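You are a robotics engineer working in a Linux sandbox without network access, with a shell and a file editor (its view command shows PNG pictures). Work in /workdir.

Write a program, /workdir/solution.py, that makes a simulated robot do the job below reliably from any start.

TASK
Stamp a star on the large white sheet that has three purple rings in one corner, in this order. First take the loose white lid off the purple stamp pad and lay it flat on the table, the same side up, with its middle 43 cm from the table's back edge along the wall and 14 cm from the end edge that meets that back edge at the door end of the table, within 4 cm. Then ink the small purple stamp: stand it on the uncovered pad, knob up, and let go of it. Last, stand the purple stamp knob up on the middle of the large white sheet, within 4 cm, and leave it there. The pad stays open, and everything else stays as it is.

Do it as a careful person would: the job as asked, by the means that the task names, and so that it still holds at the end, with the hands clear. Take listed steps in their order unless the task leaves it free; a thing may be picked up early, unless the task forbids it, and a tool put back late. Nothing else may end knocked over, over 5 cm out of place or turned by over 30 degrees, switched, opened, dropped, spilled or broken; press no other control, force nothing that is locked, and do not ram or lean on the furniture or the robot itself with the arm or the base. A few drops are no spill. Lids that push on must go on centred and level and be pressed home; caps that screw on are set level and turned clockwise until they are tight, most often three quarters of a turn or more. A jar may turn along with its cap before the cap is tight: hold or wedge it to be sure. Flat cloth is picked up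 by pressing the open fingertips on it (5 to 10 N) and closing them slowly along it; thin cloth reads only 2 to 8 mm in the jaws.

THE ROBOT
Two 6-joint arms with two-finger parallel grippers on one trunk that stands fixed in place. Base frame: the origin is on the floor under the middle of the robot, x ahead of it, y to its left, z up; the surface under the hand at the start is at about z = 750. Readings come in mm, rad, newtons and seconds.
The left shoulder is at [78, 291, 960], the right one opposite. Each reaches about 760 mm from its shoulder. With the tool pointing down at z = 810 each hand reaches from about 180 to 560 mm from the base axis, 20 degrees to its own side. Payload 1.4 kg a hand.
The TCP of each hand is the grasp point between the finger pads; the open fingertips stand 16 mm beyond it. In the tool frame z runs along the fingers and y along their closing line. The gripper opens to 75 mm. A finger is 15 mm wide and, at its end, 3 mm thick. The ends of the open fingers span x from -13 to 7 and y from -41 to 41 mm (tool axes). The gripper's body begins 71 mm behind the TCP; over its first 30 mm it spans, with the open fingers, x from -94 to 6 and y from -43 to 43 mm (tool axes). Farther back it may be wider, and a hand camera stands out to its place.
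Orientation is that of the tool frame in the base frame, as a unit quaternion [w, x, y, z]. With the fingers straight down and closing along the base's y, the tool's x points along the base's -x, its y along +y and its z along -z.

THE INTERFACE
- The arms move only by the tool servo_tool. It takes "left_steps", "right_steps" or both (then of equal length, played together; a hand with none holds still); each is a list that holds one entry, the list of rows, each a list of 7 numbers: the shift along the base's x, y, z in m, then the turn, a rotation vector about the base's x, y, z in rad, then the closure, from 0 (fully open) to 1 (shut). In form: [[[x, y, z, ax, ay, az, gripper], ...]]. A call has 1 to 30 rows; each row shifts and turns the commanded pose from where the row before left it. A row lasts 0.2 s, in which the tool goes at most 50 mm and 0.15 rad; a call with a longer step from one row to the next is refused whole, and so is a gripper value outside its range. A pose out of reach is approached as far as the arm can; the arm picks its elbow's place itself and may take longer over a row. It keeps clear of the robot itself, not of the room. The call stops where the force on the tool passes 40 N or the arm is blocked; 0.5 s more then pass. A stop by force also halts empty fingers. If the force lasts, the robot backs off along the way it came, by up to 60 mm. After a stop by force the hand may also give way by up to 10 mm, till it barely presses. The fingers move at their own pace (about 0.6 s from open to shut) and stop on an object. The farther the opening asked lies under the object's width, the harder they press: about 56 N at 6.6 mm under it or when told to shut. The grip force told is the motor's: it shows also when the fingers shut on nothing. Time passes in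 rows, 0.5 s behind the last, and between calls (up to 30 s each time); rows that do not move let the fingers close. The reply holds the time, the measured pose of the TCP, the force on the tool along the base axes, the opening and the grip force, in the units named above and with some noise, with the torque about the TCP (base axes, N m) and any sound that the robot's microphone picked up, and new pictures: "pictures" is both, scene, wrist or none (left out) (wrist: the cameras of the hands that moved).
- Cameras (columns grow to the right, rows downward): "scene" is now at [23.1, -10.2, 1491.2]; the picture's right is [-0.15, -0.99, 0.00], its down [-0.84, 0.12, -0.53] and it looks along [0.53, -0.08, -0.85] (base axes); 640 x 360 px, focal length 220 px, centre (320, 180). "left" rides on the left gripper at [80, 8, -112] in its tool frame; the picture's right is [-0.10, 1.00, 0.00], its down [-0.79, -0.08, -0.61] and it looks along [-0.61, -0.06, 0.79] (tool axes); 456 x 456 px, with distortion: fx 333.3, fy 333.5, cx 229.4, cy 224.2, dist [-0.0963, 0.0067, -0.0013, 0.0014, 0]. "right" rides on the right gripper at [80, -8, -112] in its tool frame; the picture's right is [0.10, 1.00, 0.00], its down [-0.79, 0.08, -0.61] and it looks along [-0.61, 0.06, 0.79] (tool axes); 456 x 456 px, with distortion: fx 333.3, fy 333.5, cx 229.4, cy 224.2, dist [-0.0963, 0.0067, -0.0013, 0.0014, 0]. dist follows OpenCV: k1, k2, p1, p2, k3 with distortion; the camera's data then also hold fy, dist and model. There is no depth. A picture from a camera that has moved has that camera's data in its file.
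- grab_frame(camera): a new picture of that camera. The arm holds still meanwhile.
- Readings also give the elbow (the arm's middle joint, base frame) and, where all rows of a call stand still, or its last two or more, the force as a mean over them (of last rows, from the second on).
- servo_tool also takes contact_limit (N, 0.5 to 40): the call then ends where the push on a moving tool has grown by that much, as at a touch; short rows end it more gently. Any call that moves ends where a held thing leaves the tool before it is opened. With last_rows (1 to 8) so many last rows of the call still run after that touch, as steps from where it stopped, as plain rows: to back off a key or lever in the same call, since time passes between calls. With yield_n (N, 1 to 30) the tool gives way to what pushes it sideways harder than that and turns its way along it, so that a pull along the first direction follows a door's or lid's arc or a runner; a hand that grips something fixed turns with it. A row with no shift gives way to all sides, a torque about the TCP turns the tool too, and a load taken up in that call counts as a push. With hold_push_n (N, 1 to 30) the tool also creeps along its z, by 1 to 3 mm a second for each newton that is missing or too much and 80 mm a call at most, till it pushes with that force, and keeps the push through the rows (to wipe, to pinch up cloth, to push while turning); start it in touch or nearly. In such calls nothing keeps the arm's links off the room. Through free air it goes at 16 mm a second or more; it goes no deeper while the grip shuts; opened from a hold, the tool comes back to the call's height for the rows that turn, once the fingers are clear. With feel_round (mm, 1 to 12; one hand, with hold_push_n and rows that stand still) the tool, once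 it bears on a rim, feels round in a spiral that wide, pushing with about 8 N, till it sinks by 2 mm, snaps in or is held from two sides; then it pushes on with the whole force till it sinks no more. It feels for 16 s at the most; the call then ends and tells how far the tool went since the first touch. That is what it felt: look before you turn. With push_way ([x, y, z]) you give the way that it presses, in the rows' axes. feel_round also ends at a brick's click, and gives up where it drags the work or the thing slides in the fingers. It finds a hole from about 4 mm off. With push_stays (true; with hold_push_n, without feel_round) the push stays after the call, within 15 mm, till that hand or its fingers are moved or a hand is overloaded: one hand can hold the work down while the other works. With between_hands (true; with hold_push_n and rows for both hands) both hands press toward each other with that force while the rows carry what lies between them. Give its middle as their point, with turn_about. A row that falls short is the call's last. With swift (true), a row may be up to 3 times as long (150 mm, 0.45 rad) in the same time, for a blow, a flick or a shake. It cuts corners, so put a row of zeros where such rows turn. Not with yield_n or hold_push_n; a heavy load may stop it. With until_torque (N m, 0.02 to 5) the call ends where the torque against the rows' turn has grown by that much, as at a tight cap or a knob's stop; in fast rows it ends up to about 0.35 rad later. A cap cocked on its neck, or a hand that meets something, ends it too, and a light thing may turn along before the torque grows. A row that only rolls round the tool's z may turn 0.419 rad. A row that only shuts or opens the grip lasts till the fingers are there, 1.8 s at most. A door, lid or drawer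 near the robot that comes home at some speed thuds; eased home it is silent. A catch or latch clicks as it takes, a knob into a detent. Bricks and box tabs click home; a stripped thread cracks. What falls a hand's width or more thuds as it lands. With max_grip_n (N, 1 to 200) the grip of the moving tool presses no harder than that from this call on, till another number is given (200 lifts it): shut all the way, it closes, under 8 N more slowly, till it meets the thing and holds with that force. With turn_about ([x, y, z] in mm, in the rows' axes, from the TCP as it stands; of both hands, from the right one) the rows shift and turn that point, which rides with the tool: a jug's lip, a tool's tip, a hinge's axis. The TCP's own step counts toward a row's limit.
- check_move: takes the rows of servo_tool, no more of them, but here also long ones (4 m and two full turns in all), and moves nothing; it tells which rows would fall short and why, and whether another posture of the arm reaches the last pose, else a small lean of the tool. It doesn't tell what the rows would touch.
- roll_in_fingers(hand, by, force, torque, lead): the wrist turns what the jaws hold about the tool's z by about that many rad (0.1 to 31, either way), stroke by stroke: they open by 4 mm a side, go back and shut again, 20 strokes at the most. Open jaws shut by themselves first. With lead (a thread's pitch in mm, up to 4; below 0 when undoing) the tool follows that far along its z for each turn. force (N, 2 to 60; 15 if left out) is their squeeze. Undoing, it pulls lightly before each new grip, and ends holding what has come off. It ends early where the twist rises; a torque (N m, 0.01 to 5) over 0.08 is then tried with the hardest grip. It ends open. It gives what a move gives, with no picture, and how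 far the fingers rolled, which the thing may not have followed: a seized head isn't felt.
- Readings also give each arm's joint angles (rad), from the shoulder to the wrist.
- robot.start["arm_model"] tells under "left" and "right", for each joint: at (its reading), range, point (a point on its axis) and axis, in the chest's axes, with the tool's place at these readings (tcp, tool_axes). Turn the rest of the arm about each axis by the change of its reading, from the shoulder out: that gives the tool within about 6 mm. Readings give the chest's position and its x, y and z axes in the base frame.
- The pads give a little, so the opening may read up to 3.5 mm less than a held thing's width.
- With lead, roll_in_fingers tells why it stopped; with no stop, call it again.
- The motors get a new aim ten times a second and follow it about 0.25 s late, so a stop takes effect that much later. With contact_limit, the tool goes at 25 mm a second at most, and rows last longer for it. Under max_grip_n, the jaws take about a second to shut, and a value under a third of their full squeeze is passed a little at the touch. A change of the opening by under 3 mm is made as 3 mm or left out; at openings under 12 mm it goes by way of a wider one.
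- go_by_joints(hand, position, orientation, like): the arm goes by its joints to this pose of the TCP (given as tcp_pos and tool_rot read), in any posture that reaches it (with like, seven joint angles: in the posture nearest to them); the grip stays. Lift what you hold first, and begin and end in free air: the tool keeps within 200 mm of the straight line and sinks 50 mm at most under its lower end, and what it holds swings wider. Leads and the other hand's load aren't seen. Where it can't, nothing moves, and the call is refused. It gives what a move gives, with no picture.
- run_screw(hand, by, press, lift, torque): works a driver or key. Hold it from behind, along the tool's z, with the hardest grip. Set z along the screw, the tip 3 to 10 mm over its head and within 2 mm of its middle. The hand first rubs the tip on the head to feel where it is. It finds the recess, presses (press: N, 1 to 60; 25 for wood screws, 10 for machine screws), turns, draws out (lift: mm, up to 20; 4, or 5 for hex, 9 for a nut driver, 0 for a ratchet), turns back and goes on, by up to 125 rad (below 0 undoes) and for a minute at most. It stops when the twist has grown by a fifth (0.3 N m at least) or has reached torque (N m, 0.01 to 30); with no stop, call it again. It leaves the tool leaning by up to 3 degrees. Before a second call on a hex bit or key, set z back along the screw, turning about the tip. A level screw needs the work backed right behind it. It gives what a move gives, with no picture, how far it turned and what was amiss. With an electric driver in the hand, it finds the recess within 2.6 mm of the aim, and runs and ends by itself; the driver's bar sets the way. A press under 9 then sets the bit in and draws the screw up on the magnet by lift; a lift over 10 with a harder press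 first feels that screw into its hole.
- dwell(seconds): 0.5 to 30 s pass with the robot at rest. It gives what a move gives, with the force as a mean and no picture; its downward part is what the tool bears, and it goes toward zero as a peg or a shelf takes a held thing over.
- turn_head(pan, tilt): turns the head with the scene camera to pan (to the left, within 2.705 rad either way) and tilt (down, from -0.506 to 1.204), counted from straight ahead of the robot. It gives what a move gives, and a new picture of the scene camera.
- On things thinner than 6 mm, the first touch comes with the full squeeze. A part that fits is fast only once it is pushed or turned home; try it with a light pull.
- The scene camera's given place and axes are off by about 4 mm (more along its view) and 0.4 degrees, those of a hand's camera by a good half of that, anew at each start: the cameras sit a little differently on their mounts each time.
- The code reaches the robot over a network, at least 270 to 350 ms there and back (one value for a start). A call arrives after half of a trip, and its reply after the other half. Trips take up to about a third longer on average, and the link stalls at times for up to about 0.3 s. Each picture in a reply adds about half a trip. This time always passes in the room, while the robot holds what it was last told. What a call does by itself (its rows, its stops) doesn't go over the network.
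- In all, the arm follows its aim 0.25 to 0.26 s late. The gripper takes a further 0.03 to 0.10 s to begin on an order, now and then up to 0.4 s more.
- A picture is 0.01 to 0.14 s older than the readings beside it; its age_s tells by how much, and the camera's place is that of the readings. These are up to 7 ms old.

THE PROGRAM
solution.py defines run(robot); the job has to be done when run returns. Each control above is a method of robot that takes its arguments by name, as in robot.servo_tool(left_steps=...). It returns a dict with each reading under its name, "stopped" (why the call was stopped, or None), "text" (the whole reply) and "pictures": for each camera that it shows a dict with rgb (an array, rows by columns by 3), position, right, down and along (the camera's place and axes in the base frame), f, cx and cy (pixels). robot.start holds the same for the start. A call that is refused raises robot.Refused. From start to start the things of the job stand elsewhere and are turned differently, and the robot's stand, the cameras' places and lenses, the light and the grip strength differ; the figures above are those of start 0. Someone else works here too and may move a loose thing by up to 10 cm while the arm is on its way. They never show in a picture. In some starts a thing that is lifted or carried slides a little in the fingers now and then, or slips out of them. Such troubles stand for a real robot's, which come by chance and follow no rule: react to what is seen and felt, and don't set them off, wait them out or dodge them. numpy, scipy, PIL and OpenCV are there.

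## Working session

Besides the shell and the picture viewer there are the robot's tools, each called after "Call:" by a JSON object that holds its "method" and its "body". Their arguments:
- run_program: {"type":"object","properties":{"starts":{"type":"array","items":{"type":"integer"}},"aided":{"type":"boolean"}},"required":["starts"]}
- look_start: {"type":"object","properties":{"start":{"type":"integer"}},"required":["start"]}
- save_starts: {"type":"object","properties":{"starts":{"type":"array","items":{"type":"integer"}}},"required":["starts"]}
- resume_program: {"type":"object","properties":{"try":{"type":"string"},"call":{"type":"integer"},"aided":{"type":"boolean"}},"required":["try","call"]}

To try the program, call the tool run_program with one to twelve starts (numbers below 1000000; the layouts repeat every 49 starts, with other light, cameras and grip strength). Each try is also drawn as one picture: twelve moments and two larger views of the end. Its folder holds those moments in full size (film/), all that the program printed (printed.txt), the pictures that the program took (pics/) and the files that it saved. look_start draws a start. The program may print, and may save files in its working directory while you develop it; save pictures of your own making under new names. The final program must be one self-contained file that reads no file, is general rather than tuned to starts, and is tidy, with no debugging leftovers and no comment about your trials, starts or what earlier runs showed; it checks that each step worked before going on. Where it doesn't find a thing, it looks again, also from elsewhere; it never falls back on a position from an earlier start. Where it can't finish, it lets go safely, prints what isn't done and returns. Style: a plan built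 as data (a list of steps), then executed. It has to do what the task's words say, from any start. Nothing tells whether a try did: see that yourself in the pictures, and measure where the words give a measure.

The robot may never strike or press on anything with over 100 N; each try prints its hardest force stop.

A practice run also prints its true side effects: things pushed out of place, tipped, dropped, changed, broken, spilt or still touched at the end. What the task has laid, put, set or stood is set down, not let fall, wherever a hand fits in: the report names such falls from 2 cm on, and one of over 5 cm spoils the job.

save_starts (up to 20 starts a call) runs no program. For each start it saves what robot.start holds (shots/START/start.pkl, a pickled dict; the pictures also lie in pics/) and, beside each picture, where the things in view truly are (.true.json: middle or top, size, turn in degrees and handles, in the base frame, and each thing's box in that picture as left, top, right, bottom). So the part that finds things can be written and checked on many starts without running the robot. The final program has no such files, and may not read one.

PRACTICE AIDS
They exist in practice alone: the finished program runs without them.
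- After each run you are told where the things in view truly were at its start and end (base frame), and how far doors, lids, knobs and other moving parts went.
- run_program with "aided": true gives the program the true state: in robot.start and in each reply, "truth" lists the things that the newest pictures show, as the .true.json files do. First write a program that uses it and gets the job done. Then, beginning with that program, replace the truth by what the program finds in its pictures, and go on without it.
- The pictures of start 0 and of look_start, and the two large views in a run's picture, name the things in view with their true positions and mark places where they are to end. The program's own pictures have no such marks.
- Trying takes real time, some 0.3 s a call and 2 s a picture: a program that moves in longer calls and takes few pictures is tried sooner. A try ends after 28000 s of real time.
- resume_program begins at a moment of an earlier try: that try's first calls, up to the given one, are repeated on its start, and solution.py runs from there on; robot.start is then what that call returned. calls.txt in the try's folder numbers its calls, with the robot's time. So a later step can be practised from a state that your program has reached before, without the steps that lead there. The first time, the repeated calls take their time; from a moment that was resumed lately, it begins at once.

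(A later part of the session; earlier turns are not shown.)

Call:
{"method": "run_program", "body": {"starts": [1], "aided": true}}

```text
start 1: the program ran to its end; ended at 481 s after 246 calls; force stops 0; side effects: none; picture: runs/011_start1/film.png
truly, at the start (base frame, mm): stamp pad lid middle [638.0, 119.0, 758.0], turned -19.0 degrees; door end table area top [392.0, 202.0, 750.0], turned -45.0 degrees; star stamp middle [602.0, 35.0, 763.0], turned 164.0 degrees; stamp pad middle [638.0, 120.0, 757.0], turned -19.0 degrees; stamped sheet middle [716.0, -119.0, 750.0], its own corners [[537.0, -149.0, 750.0], [684.0, -298.0, 750.0], [895.0, -89.0, 750.0], [748.0, 60.0, 750.0]], 100% lying open
truly, at the end (base frame, mm): stamp pad lid middle [400.0, 193.0, 756.0], turned -46.0 degrees; door end table area top [392.0, 202.0, 750.0], turned -45.0 degrees; star stamp middle [632.0, 128.0, 775.0], turned 165.0 degrees; stamp pad middle [638.0, 126.0, 757.0], turned -23.0 degrees; stamped sheet middle [716.0, -119.0, 750.0], its own corners [[537.0, -149.0, 750.0], [684.0, -298.0, 750.0], [895.0, -89.0, 750.0], [748.0, 60.0, 750.0]], 100% lying open
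127.  775.7] stamp[628.9 134.8 762.5]y10.7t0q0.89 pad[632.1 124.4 750. ]y-6.1t0q0.59 | lid[400, 193]z750y-46t0 stamp[634, 123]z762y167t0 pad[641, 122]z750y-21t0 sheet[716, -119]
stand the stamp on the sheet: the right hand does not get to the stamp
  #237 t458.5 r d[0. 0. 0.] at[633.3 126.2 779.1] F[-0.8 -0.2  5.1] w74.5 g0.0 el0.25 cam772 lid[400, 193]z750y-46t0 stamp[632, 129]z762y167t0 pad[638, 128]z750y-21t0 sheet[716, -119]  
  #238 t460.6 r d[ 0.  0. 25.] at[629.3 123.4 780.6] F[ 0.1  0.1 -0.5] w74.5 g0.0 el0.24 cam778 lid[400, 193]z750y-46t0 stamp[632, 129]z762y167t0 pad[638, 128]z750y-21t0 sheet[716, -119]  
  #239 t462.8 r d[ 4.   2.8 23.5] at[622.4 118.2 779.9] F[ 2.9  2.5 -2.8] w74.5 g0.1 el0.33 cam784 lid[400, 193]z750y-46t0 stamp[631, 127]z762y165t0 pad[638, 126]z750y-23t0 sheet[716, -119]  
  #240 t464.9 r d[10.9  8.  24.2] at[637.1 128.8 824.9] F[-4.3 -3.1  2.3] w74.5 g0.3 el0.30 cam814 lid[400, 193]z750y-46t0 stamp[632, 128]z762y165t0 pad[638, 126]z750y-23t0 sheet[716, -119]  
  #241 t467.1 r d[ -3.8  -2.6 -20.8] at[632.2 125.9 800.9] F[-4.  -3.   1.7] w74.5 g0.1 el0.32 cam795 lid[400, 193]z750y-46t0 stamp[632, 128]z762y165t0 pad[638, 126]z750y-23t0 sheet[716, -119]  
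  #242 t469.5 r d[-13.2 -10.   55. ] at[614.4 112.1 828.3] F[ 1.5  1.  -2.8] w74.5 g0.1 el0.70 cam828 lid[400, 193]z750y-46t0 stamp[632, 128]z762y165t0 pad[638, 126]z750y-23t0 sheet[716, -119]  
  #243 t472.0 r d[-13.1  -9.9  54.7] at[605.5 105.2 893.4] F[ 8.5  6.2 -0.6] w74.5 g0.0 el0.79 cam891 lid[400, 193]z750y-46t0 stamp[632, 128]z762y165t0 pad[638, 126]z750y-23t0 sheet[716, -119]  
  #244 t477.9 r d[-375.6 -635.   100.4] at[ 228.4 -529.5 1004.5] F[-2.3  3.7 -2.2] w74.5 g0.0 el1.45 cam1120 lid[400, 193]z750y-46t0 stamp[632, 128]z762y165t0 pad[638, 126]z750y-23t0 sheet[716, -119]  
SURVEY #245 sheet[ 718.4 -111.8  750. ]y44.7t0 lid[403.7 199.9 750. ]y-46.2t0 pad[642.5 133.6 750. ]y-24.1t0 stamp[630.3 133.2 762.5]y0.0t0 goal [398.7 204.6 750. ] | lid[400, 193]z750y-46t0 stamp[632, 128]z762y165t0 pad[638, 126]z750y-23t0 sheet[716, -119]
stand the stamp on the sheet: no hand reaches both the stamp and its place
SURVEY #246 sheet[ 718.4 -111.8  750. ]y44.7t0 lid[403.7 199.9 750. ]y-46.1t0 pad[642.1 133.8 750. ]y-23.9t0 stamp[631.5 134.1 762.5]y0.0t0 goal [398.7 204.6 750. ] | lid[400, 193]z750y-46t0 stamp[632, 128]z762y165t0 pad[638, 126]z750y-23t0 sheet[716, -119]
stand the stamp on the sheet: no hand reaches both the stamp and its place
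Not done: stand the stamp on the sheet
```

```bash
cd /workdir; sed -e 's/lid\[400, 193\]z750y-46t0//' -e 's/sheet\[716, -119\]//' runs/011_start1/printed.txt | cut -c1-230 | sed -n 100,200p
```

```text
LOOK #99 l err[ 0.4 -0.6  2.3  1.6  7.5 -1.9] tcp[539.1 106.9 777.8] sh1.00 stamp[542.6 105.7 750. ]y-1.7t0q0.99 |  stamp[539, 99]z750y164t0 pad[633, 122]z750y-18t0 
  #100 t201.0 l d[ 2.8 -0.9  0.8] at[539.6  98.8 777.4] F[-2.6  0.9 -0.1] w52.1 g0.0 el1.45 cam836  stamp[539, 99]z750y164t0 pad[633, 122]z750y-18t0   
  #101 t202.8 l d[ 1.9 -0.7  0.4] at[541.   98.8 778.4] F[-3.   0.7  0.3] w52.1 g0.0 el1.45 cam837  stamp[539, 99]z750y164t0 pad[633, 122]z750y-18t0   
LOOK #102 l err[ 0.3 -0.6  2.3  1.6  6.8 -1.9] tcp[541.1 106.  779.2] sh1.00 stamp[542.  105.1 750. ]y0.5t0q0.97 |  stamp[539, 99]z750y164t0 pad[633, 122]z750y-18t0 
  #103 t206.9 l d[0. 0. 0.] at[541.6  98.8 778.9] F[-2.5  0.5  0.5] w12.0 g22.3 el1.45 cam837  stamp[539, 100]z750y163t1 pad[633, 122]z750y-18t0   
  #104 t209.2 l d[ 0.   0.  21.5] at[541.1  98.9 791.5] F[ 1.  -0.5 -3.2] w12.0 g22.4 el1.43 cam851  stamp[539, 100]z762y163t1 pad[633, 122]z750y-18t0   
  #105 t211.2 l d[ 0.5 -0.1  8.9] at[543.   97.2 802.2] F[ 3.5 -1.4 -2.3] w12.0 g21.7 el1.42 cam860  stamp[541, 99]z773y163t1 pad[633, 122]z750y-18t0   
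  #106 t214.2 l d[83.5 25.2 -1.8] at[629.4 121.3 813.3] F[-7.6  1.6  0.7] w12.0 g22.5 el0.76 cam869  stamp[628, 122]z784y168t1 pad[633, 122]z750y-18t0   
  #107 t216.2 l d[ -2.9   1.1 -12.9] at[626.9 122.6 802.3] F[-6.8  1.9  1.2] w12.0 g22.4 el0.76 cam860  stamp[625, 123]z774y169t1 pad[633, 122]z750y-18t0   
LOOK #108 l err[ 0.5 -0.9  2.3  2.5  6.9 -1.7] tcp[625.7 130.1 802.4] pad[633.1 129.  750. ]y-18.3t0q0.93 stamp[629.  128.8 771.4]y1.6t1q0.93 |  stamp[625, 123]z774y169t1 pad[633, 122]z750y-18t0 
  #109 t218.9 l d[-6.2  0.4  0.1] at[619.7 124.3 791.6] F[ 9.8 -3.3 -0.5] w12.0 g22.4 el0.81 cam852  stamp[618, 125]z762y169t1 pad[633, 122]z750y-18t0   
  #110 t220.9 l d[ 1.  -1.3 10.8] at[617.9 124.6 794.3] F[ 6.8 -2.  -1.4] w12.0 g22.3 el0.81 cam856  stamp[616, 127]z764y169t2 pad[632, 122]z750y-18t0   
  #111 t222.6 l d[ 2.8 -1.6  8.1] at[620.7 122.7 803.6] F[ 4.6 -1.3 -1.2] w12.0 g21.7 el0.82 cam862  stamp[620, 126]z774y169t1 pad[632, 122]z750y-18t0   
LOOK #112 l err[ 0.5 -0.8  2.2  3.3  7.  -1. ] tcp[619.2 130.3 802.7] pad[631.7 127.  750. ]y-18.6t0q0.94 stamp[623.7 128.8 771. ]y0.8t0q0.93 |  stamp[620, 126]z774y169t1 pad[632, 122]z750y-18t0 
  #113 t225.1 l d[-2.4 -1.5 -2.5] at[619.2 122.6 801.5] F[ 9.4 -2.4 -1.1] w12.0 g22.7 el0.84 cam860  stamp[618, 126]z772y169t1 pad[632, 122]z750y-18t0   
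  #114 t226.7 l d[ 0.  0. -2.] at[618.7 122.5 799.7] F[ 9.8 -3.1 -0.8] w12.0 g21.6 el0.85 cam858  stamp[618, 126]z770y169t1 pad[632, 122]z750y-18t0   
  #115 t228.3 l d[ 0.  0. -2.] at[618.7 122.4 798.6] F[ 7.5 -1.6 -0.4] w12.0 g22.6 el0.86 cam857  stamp[618, 126]z769y169t1 pad[632, 122]z750y-18t0   
  #116 t229.9 l d[ 0.  0. -2.] at[618.7 122.5 798.5] F[ 3.8 -0.7 -0.3] w12.0 g21.9 el0.86 cam857  stamp[618, 126]z769y169t1 pad[632, 122]z750y-18t0   
  #117 t231.5 l d[ 0.  0. -2.] at[619.3 122.1 796.6] F[ 5.7 -1.4 -0.5] w12.0 g22.1 el0.87 cam854  stamp[618, 125]z767y169t1 pad[632, 122]z750y-18t0   
  #118 t233.1 l d[ 0.  0. -2.] at[619.7 122.2 796.2] F[ 8.  -2.4 -0.2] w12.0 g21.7 el0.87 cam854  stamp[619, 125]z767y169t1 pad[632, 122]z750y-18t0   
  #119 t234.7 l d[ 0.  0. -2.] at[620.3 121.9 796.2] F[ 6.  -1.7 -0.1] w12.0 g22.3 el0.87 cam853  stamp[620, 125]z767y169t1 pad[632, 122]z750y-18t0   
  #120 t236.3 l d[ 0.  0. -2.] at[620.6 121.7 796. ] F[ 4.4 -0.9  0.2] w12.0 g22.5 el0.87 cam853  stamp[620, 125]z767y169t1 pad[632, 122]z750y-18t0   
  #121 t237.8 l d[ 0.  0. -2.] at[621.3 121.4 795.4] F[ 5.4 -1.2  0.9] w12.0 g22.8 el0.88 cam852  stamp[621, 125]z766y169t1 pad[632, 122]z750y-18t0   
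  #122 t239.4 l d[ 0.  0. -2.] at[621.4 121.4 794.3] F[ 5.4 -1.5  0.4] w12.0 g22.9 el0.88 cam851  stamp[621, 124]z765y169t1 pad[632, 122]z750y-18t0   
  #123 t241.0 l d[ 0.  0. -2.] at[621.7 121.  794.3] F[ 1.8 -0.3  0.9] w12.0 g22.5 el0.88 cam850  stamp[621, 124]z765y169t1 pad[632, 122]z750y-18t0   
  #124 t242.6 l d[ 0.  0. -2.] at[622.7 120.5 794.3] F[ 1.3 -0.5  1.3] w12.0 g21.9 el0.88 cam850  stamp[622, 124]z765y169t2 pad[632, 122]z750y-18t0   
  #125 t244.1 l d[ 0.  0. -2.] at[624.  120.4 794.7] F[ 1.5 -0.1  1.7] w12.0 g22.2 el0.88 cam850  stamp[624, 123]z766y169t2 pad[632, 122]z750y-18t0   
  #126 t245.7 l d[ 0.  0. -2.] at[624.2 120.3 793.7] F[ 0.4 -0.2  2. ] w12.0 g21.5 el0.89 cam848  stamp[624, 123]z765y169t2 pad[632, 122]z750y-18t0   
  #127 t247.2 l d[ 0.  0. -2.] at[624.4 120.3 792.8] F[0.3 0.1 2.4] w12.0 g21.9 el0.89 cam847  stamp[624, 123]z764y169t2 pad[632, 122]z750y-18t0   
  #128 t248.8 l d[ 0.  0. -2.] at[623.8 120.5 790.5] F[-1.1  0.6  2.2] w12.0 g22.0 el0.90 cam845  stamp[623, 123]z762y169t2 pad[632, 122]z750y-18t0   
  #129 t250.3 l d[ 0.  0. -2.] at[624.1 120.5 790.4] F[-4.8  1.8  2.6] w12.0 g21.4 el0.90 cam845  stamp[624, 123]z762y169t2 pad[632, 122]z750y-18t0   
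  #130 t251.9 l d[ 0.  0. -2.] at[625.6 119.8 790.7] F[0.6 0.1 2.7] w12.0 g21.8 el0.90 cam844  stamp[625, 123]z762y169t2 pad[634, 122]z750y-18t0   
  #131 t253.5 l d[ 0.  0. -2.] at[626.1 119.7 790.7] F[0.2 0.  3.3] w12.0 g21.9 el0.90 cam844  stamp[626, 123]z762y169t2 pad[634, 121]z750y-18t0   
  #132 t255.1 l d[ 0.  0. -2.] at[627.3 119.2 790.5] F[ 2.6 -0.5  3.1] w12.0 g22.4 el0.90 cam843  stamp[627, 122]z762y169t3 pad[636, 121]z750y-18t0   
  #133 t256.7 l d[ 0.  0. -2.] at[627.6 119.  790.4] F[-0.4 -0.   3.9] w12.0 g22.2 el0.90 cam843  stamp[628, 122]z762y169t3 pad[636, 121]z750y-18t0   
  #134 t258.2 l d[ 0.  0. -2.] at[628.5 119.  790.3] F[-2.   1.3  4.3] w12.0 g22.4 el0.90 cam842  stamp[628, 122]z762y169t3 pad[637, 121]z750y-18t0   
  #135 t259.8 l d[ 0.  0. -2.] at[629.8 118.1 790.3] F[0.  0.2 4.6] w12.0 g21.9 el0.90 cam841  stamp[630, 121]z762y170t3 pad[638, 120]z750y-18t0   
  #136 t261.4 l d[ 0.  0. -2.] at[630.2 118.1 790.1] F[-4.2  1.5  5.4] w12.0 g22.2 el0.90 cam841  stamp[630, 121]z762y170t3 pad[639, 120]z750y-18t0   
  #137 t262.9 l d[ 0.   0.  14.5] at[630.7 118.  790.9] F[ 3.2 -1.2  1.8] w12.0 g22.0 el0.90 cam841  stamp[631, 121]z762y170t3 pad[639, 120]z750y-18t0   
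  #138 t264.9 l d[0. 0. 0.] at[623.6 120.4 786.4] F[-4.7  1.7  1. ] w51.9 g0.0 el0.90 cam841  stamp[632, 121]z762y170t0 pad[639, 120]z750y-18t0   
  #139 t267.0 l d[ 0.  0. 25.] at[617.6 122.2 792. ] F[-2.5  0.9 -2.2] w51.9 g0.1 el0.87 cam851  stamp[632, 121]z762y170t0 pad[639, 120]z750y-18t0   
  #140 t269.1 l d[ 6.  -1.8 19.4] at[625.4 120.1 815. ] F[ 0.1  0.1 -1.1] w51.9 g0.0 el0.82 cam870  stamp[632, 121]z762y170t0 pad[639, 120]z750y-18t0   
  #141 t271.4 l d[-15.8   4.8  55. ] at[614.1 124.3 870.6] F[ 6.1 -1.6 -0.7] w51.9 g0.1 el0.85 cam924  stamp[632, 121]z762y170t0 pad[639, 120]z750y-18t0   
LOOK #142 l err[ 0.6 -0.6  2.1 -0.2  9.2  2.1] tcp[617.6 132.9 868.9] sh1.00 stamp[634.9 127.3 762.5]y4.4t0q0.92 pad[641.4 126.7 750. ]y-18.2t0q1.00 |  stamp[632, 121]z762y170t0 pad[639, 120]z750y-18t0 
  #143 t277.2 l d[-376.9  389.9  131.4] at[ 234.9  510.6 1010.6] F[-2.9 -4.8 -3.8] w75.0 g0.0 el1.51 cam1122  stamp[632, 121]z762y170t0 pad[639, 120]z750y-18t0   
SURVEY #144 sheet[ 718.3 -111.8  750. ]y44.7t0 lid[403.7 199.9 750. ]y-46.2t0 pad[642.5 127.1 750. ]y-18.7t0 stamp[630.4 127.  762.5]y0.0t0 goal [398.7 204.6 750. ] |  stamp[632, 121]z762y170t0 pad[639, 120]z750y-18t0 
SURVEY #145 sheet[ 718.4 -111.8  750. ]y44.7t0 lid[403.7 199.9 750. ]y-46.1t0 pad[642.1 126.9 750. ]y-18.4t0 stamp[630.3 126.7 762.5]y0.0t0 goal [398.7 204.6 750. ] |  stamp[632, 121]z762y170t0 pad[639, 120]z750y-18t0 
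  #146 t286.1 r d[ 365.3  620.2 -126.1] at[597.2  97.5 882. ] F[-9.  -7.3 -0.1] w52.1 g0.0 el1.05 cam872  stamp[632, 121]z762y170t0 pad[639, 120]z750y-18t0   
LOOK #147 r err[-4.5  0.5  1.9 -2.6 -2.5  6.9] tcp[604.5  99.7 880.6] sh0.25 stamp[641.8 134.6 762.5]y0.4t0q0.89 pad[650.  135.3 750. ]y-14.0t0q1.00 |  stamp[632, 121]z762y170t0 pad[639, 120]z750y-18t0 
  #148 t289.8 r d[ 29.9  29.7 -53.4] at[626.7 128.4 829.2] F[-6.7 -5.8  1.6] w52.1 g0.1 el0.68 cam815  stamp[632, 121]z762y170t0 pad[639, 120]z750y-18t0   
LOOK #149 r err[-4.5  0.9  2.1  0.5 -2.4  6.5] tcp[632.7 129.3 825.7] sh0.17 stamp[641.2 132.6 762.5]y-6.1t0q0.85 pad[648.5 132.3 750. ]y-15.3t0q0.99 |  stamp[632, 121]z762y170t0 pad[639, 120]z750y-18t0 
  #150 t292.7 r d[  1.2  -2.  -20.2] at[627.2 127.5 811.4] F[-2.6 -2.4  2.7] w52.1 g0.0 el0.71 cam795  stamp[632, 121]z762y170t0 pad[639, 120]z750y-18t0   
  #151 t294.5 r d[ 0.7 -1.1 -2.4] at[627.9 127.8 810.5] F[1.1 0.8 1.5] w52.1 g0.1 el0.71 cam794  stamp[632, 121]z762y170t0 pad[639, 120]z750y-18t0   
  #152 t296.2 r d[ 0.  -1.4 -1.5] at[628.4 126.1 809.2] F[-2.9 -2.3  2. ] w52.1 g0.1 el0.71 cam793  stamp[632, 121]z762y170t0 pad[639, 120]z750y-18t0   
LOOK #153 r err[-4.6  0.5  2.1  0.8 -2.3  6.6] tcp[634.4 126.9 805.5] stamp[642.4 132.7 762.5]y-14.0t0q0.77 pad[649.8 132.2 750. ]y-15.0t0q0.95 |  stamp[632, 121]z762y170t0 pad[639, 120]z750y-18t0 
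  #154 t299.1 r d[  0.8   0.4 -17.8] at[627.4 124.  785.9] F[-9.4 -7.   2.6] w52.1 g0.0 el0.68 cam773  stamp[632, 121]z762y170t0 pad[639, 120]z750y-18t0   
  #155 t300.9 r d[1.8 2.5 5.5] at[630.  127.3 790.5] F[-0.4 -0.5  0.8] w52.1 g0.0 el0.65 cam776  stamp[632, 121]z762y170t0 pad[639, 120]z750y-18t0   
  #156 t302.7 r d[-0.8 -0.8  0.9] at[629.6 127.1 789.6] F[ 5.7  5.  -0.6] w52.1 g0.0 el0.65 cam775  stamp[632, 121]z762y170t0 pad[639, 120]z750y-18t0   
  #157 t304.4 r d[-0.4 -0.6  1.8] at[628.4 125.5 786.1] F[ 7.2  5.6 -1.5] w52.1 g0.0 el0.67 cam772  stamp[632, 121]z762y170t0 pad[639, 120]z750y-18t0   
  #158 t306.3 r d[0.8 1.  5.3] at[627.7 125.6 785.2] F[ 1.6  1.6 -1.8] w52.1 g0.0 el0.66 cam772  stamp[632, 121]z762y170t0 pad[639, 120]z750y-18t0   
LOOK #159 r err[-4.8 -1.5  2.2  2.4 -2.2  7.3] tcp[633.4 126.3 779.6] stamp[648.4 137.3 762.5]y-28.1t0q0.89 pad[651.1 131.  750. ]y-10.5t0q0.55 |  stamp[632, 121]z762y170t0 pad[639, 120]z750y-18t0 
  #160 t309.1 r d[7.8 5.6 8.2] at[637.6 133.2 810.7] F[-4.  -3.2  2.5] w52.1 g0.0 el0.30 cam797  stamp[632, 121]z762y170t0 pad[639, 120]z750y-18t0   
  #161 t310.7 r d[ -2.1  -2.  -17.3] at[631.1 128.1 776.4] F[ 7.2  5.8 -3.9] w52.1 g0.0 el0.36 cam769  stamp[632, 121]z762y170t0 pad[639, 120]z750y-18t0   ['right hand out of reach, approached as far as the arm can: row 3 (row 3: 
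  #162 t312.6 r d[ 4.4  3.1 17. ] at[638.7 133.6 818.4] F[-1.6 -1.2  0.6] w52.1 g0.1 el0.30 cam803  stamp[632, 121]z762y170t0 pad[639, 120]z750y-18t0   
  #163 t313.9 r d[ -3.2  -2.4 -25. ] at[631.5 127.9 787.7] F[ 3.   2.8 -2.4] w52.1 g0.1 el0.28 cam781  stamp[632, 121]z762y170t0 pad[639, 120]z750y-18t0   ['right hand out of reach, approached as far as the arm can: row 2 (row 2: 
  #164 t315.7 r d[4.  3.3 5.7] at[637.8 133.3 814.1] F[-2.5 -2.   2.4] w52.1 g0.0 el0.29 cam800  stamp[632, 121]z762y170t0 pad[639, 120]z750y-18t0   
LOOK #165 r err[-4.8  0.3  2.4  0.2 -2.3  6.6] tcp[643.9 134.3 810.9] stamp[639.5 128.7 762.5]y-16.3t0q0.79 pad[646.  127.6 750. ]y-15.2t0q0.77 |  stamp[632, 121]z762y170t0 pad[639, 120]z750y-18t0 
  #166 t318.6 r d[-11.7 -11.  -23.2] at[627.4 125.1 781.8] F[ 8.4  6.8 -2. ] w52.1 g0.0 el0.68 cam768  stamp[632, 121]z762y170t0 pad[639, 120]z750y-18t0   
  #167 t320.4 r d[-1.3 -2.8  9.1] at[623.4 120.2 781.1] F[ 6.1  4.6 -3. ] w52.1 g0.1 el0.75 cam769  stamp[631, 121]z762y170t0 pad[639, 120]z750y-18t0   
  #168 t322.4 r d[2.7 2.1 9.8] at[624.4 120.5 785.1] F[-1.5 -1.1 -2. ] w52.1 g0.1 el0.73 cam773  stamp[631, 120]z762y170t0 pad[639, 120]z750y-18t0   
  #169 t324.1 r d[1.7 1.8 5.8] at[627.  122.5 795.1] F[ 5.2  4.5 -2.9] w52.1 g0.0 el0.74 cam780  stamp[631, 120]z762y170t0 pad[639, 120]z750y-18t0   
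  #170 t326.0 r d[-0.9 -0.2 -4.2] at[627.  122.9 795.3] F[ 3.   2.5 -1.6] w52.1 g0.1 el0.74 cam780  stamp[631, 120]z762y170t0 pad[639, 120]z750y-18t0   
LOOK #171 r err[-4.9  0.1  2.3  1.8 -2.2  7. ] tcp[632.8 123.6 790.5] stamp[647.2 135.9 762.5]y-26.8t0q0.85 pad[651.3 133.1 750. ]y-14.9t0q0.66 |  stamp[631, 120]z762y170t0 pad[639, 120]z750y-18t0 
stand the stamp on the sheet: the right hand does not get to the stamp
  #172 t328.7 r d[0. 0. 0.] at[627.3 122.7 795.4] F[ 0.1  0.2 -1. ] w75.0 g0.2 el0.74 cam780  stamp[631, 120]z762y170t0 pad[639, 120]z750y-18t0   
  #173 t330.9 r d[ 0.  0. 25.] at[627.2 124.  818.7] F[ 7.8  6.1 -2.8] w75.0 g0.1 el0.74 cam803  stamp[631, 120]z762y170t0 pad[639, 120]z750y-18t0   
  #174 t333.2 r d[-13.3  -9.8  55. ] at[616.6 115.1 874.3] F[ 9.3  7.  -1.3] w75.0 g0.1 el0.87 cam858  stamp[631, 120]z762y170t0 pad[639, 120]z750y-18t0   
  #175 t339.3 r d[-383.3 -634.6  132.5] at[ 232.6 -518.1 1015.6] F[-2.5  3.5 -2.8] w75.0 g0.1 el1.48 cam1127  stamp[631, 120]z762y170t0 pad[639, 120]z750y-18t0   
SURVEY #176 sheet[ 718.4 -111.8  750. ]y44.7t0 lid[403.7 199.9 750. ]y-46.1t0 pad[642. 127. 750.]y-18.9t0 stamp[630.4 125.9 762.5]y0.0t0 goal [398.7 204.6 750. ] |  stamp[631, 120]z762y170t0 pad[639, 120]z750y-18t0 
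  #177 t347.4 r d[ 357.8  617.7 -137. ] at[592.5  94.2 884.1] F[-8.9 -7.   0.3] w52.1 g0.0 el1.01 cam880  stamp[631, 120]z762y170t0 pad[639, 120]z750y-18t0   
LOOK #178 r err[-4.4 -0.1  4.1  5.5  6.4 -7.5] tcp[581.3  94.5 883.2] sh0.79 stamp[624.9 136.8 762.5]y-0.6t0q0.91 pad[632.2 138.6 750. ]y-17.8t0q0.98 |  stamp[631, 120]z762y170t0 pad[639, 120]z750y-18t0 
  #179 t351.6 r d[ 36.8  37.7 -54.8] at[628.  134.  830.1] F[-0.4 -0.6  0.8] w52.1 g0.0 el0.31 cam822  stamp[631, 120]z762y170t0 pad[639, 120]z750y-18t0   
LOOK #180 r err[-3.5  0.9  2.5  8.1  6.9 -6.2] tcp[616.5 133.5 825.9] sh0.17 stamp[623.8 130.3 762.5]y-11.4t0q0.83 pad[630.8 129.8 750. ]y-16.3t0q0.99 |  stamp[631, 120]z762y170t0 pad[639, 120]z750y-18t0 
  #181 t354.2 r d[ 0.5 -8.8  2.1] at[622.3 126.9 813.7] F[-2.2 -0.8 -1.7] w52.1 g0.2 el0.60 cam807  stamp[631, 120]z762y170t0 pad[639, 120]z750y-18t0   
  #182 t356.1 r d[ 6.2 -1.7 18.5] at[630.9 125.8 833. ] F[ 6.2  5.1 -1.8] w52.1 g0.0 el0.56 cam822  stamp[631, 120]z762y170t0 pad[639, 120]z750y-18t0   
LOOK #183 r err[-3.7  1.   2.5  8.   9.2 -6.8] tcp[617.6 127.3 829. ] sh0.42 stamp[624.3 129.9 762.5]y-18.5t0q0.84 pad[631.6 129.5 750. ]y-16.7t0q0.98 |  stamp[631, 120]z762y170t0 pad[639, 120]z750y-18t0 
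  #184 t359.0 r d[ -0.1  -2.7 -23. ] at[632.7 125.4 828.6] F[1.2 1.4 0.7] w52.1 g0.0 el0.61 cam815  stamp[631, 120]z762y170t0 pad[639, 120]z750y-18t0   
  #185 t361.1 r d[ -1.9  -2.3 -18.6] at[630.8 123.5 811.2] F[-5.8 -4.3  2. ] w52.1 g0.0 el0.61 cam800  stamp[631, 120]z762y170t0 pad[639, 120]z750y-18t0   
LOOK #186 r err[-3.6  0.7  2.5  7.5  9.1 -7.2] tcp[617.5 124.9 807.8] stamp[624.4 130.6 762.5]y-11.7t0q0.83 pad[631.9 130.3 750. ]y-16.2t0q0.99 |  stamp[631, 120]z762y170t0 pad[639, 120]z750y-18t0 
  #187 t363.9 r d[  0.1   0.5 -19.9] at[629.8 122.9 787.9] F[-3.6 -2.4  2.4] w52.1 g0.0 el0.59 cam778  stamp[631, 120]z762y170t0 pad[639, 120]z750y-18t0   
  #188 t365.6 r d[1.1 1.1 3.4] at[631.7 124.4 791.6] F[-3.9 -2.3  0.9] w52.1 g0.1 el0.57 cam781  stamp[631, 120]z762y170t0 pad[639, 120]z750y-18t0   
LOOK #189 r err[-3.5  1.2  2.1  7.8  9.1 -7.3] tcp[618.2 125.6 788. ] stamp[628.6 134.9 762.5]y-22.5t0q0.79 pad[634.1 133.4 750. ]y-15.4t0q0.74 |  stamp[631, 120]z762y170t0 pad[639, 120]z750y-18t0 
  #190 t368.2 r d[ 3.5  4.  -0. ] at[635.9 128.3 793.6] F[-5.8 -4.3  2.3] w52.1 g0.1 el0.46 cam781  stamp[631, 120]z762y170t0 pad[639, 120]z750y-18t0   
  #191 t369.9 r d[-0.7  0.1 -2. ] at[636.3 127.9 792.7] F[-5.3 -3.8  1.9] w52.1 g0.0 el0.45 cam781  stamp[631, 120]z762y170t0 pad[639, 120]z750y-18t0   
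  #192 t371.7 r d[-1.1  0.5 -1.1] at[635.9 128.2 791.5] F[-3.3 -2.   1.8] w52.1 g0.1 el0.45 cam780  stamp[631, 120]z762y170t0 pad[639, 120]z750y-18t0   
LOOK #193 r err[-3.5  1.3  2.   7.7  9.  -7.4] tcp[622.4 129.4 788.1] stamp[627.8 135.5 762.5]y-25.1t0q0.86 pad[633.9 134.6 750. ]y-15.4t0q0.71 |  stamp[631, 120]z762y170t0 pad[639, 120]z750y-18t0 
  #194 t375.3 r d[0. 0. 0.] at[634.8 127.4 783.8] F[-2.1 -1.4  0.7] w25.6 g24.9 el0.42 cam773  stamp[632, 121]z765y169t0 pad[639, 120]z750y-18t0   
stand the stamp on the sheet: the fingers did not get hold of the stamp
  #195 t377.5 r d[0. 0. 0.] at[634.3 127.  782.3] F[-0.7 -0.4 -0.2] w74.5 g0.1 el0.43 cam773  stamp[633, 121]z762y169t0 pad[639, 120]z750y-18t0   
  #196 t379.7 r d[ 0.  0. 25.] at[630.8 124.2 792. ] F[ 0.5  0.9 -2.1] w74.5 g0.1 el0.47 cam785  stamp[633, 121]z762y169t0 pad[639, 120]z750y-18t0   
  #197 t381.6 r d[ 3.5  2.8 15.3] at[635.3 128.5 815.6] F[-2.4 -1.9 -0.1] w74.5 g0.0 el0.41 cam805  stamp[633, 121]z762y169t0 pad[639, 120]z750y-18t0   
```

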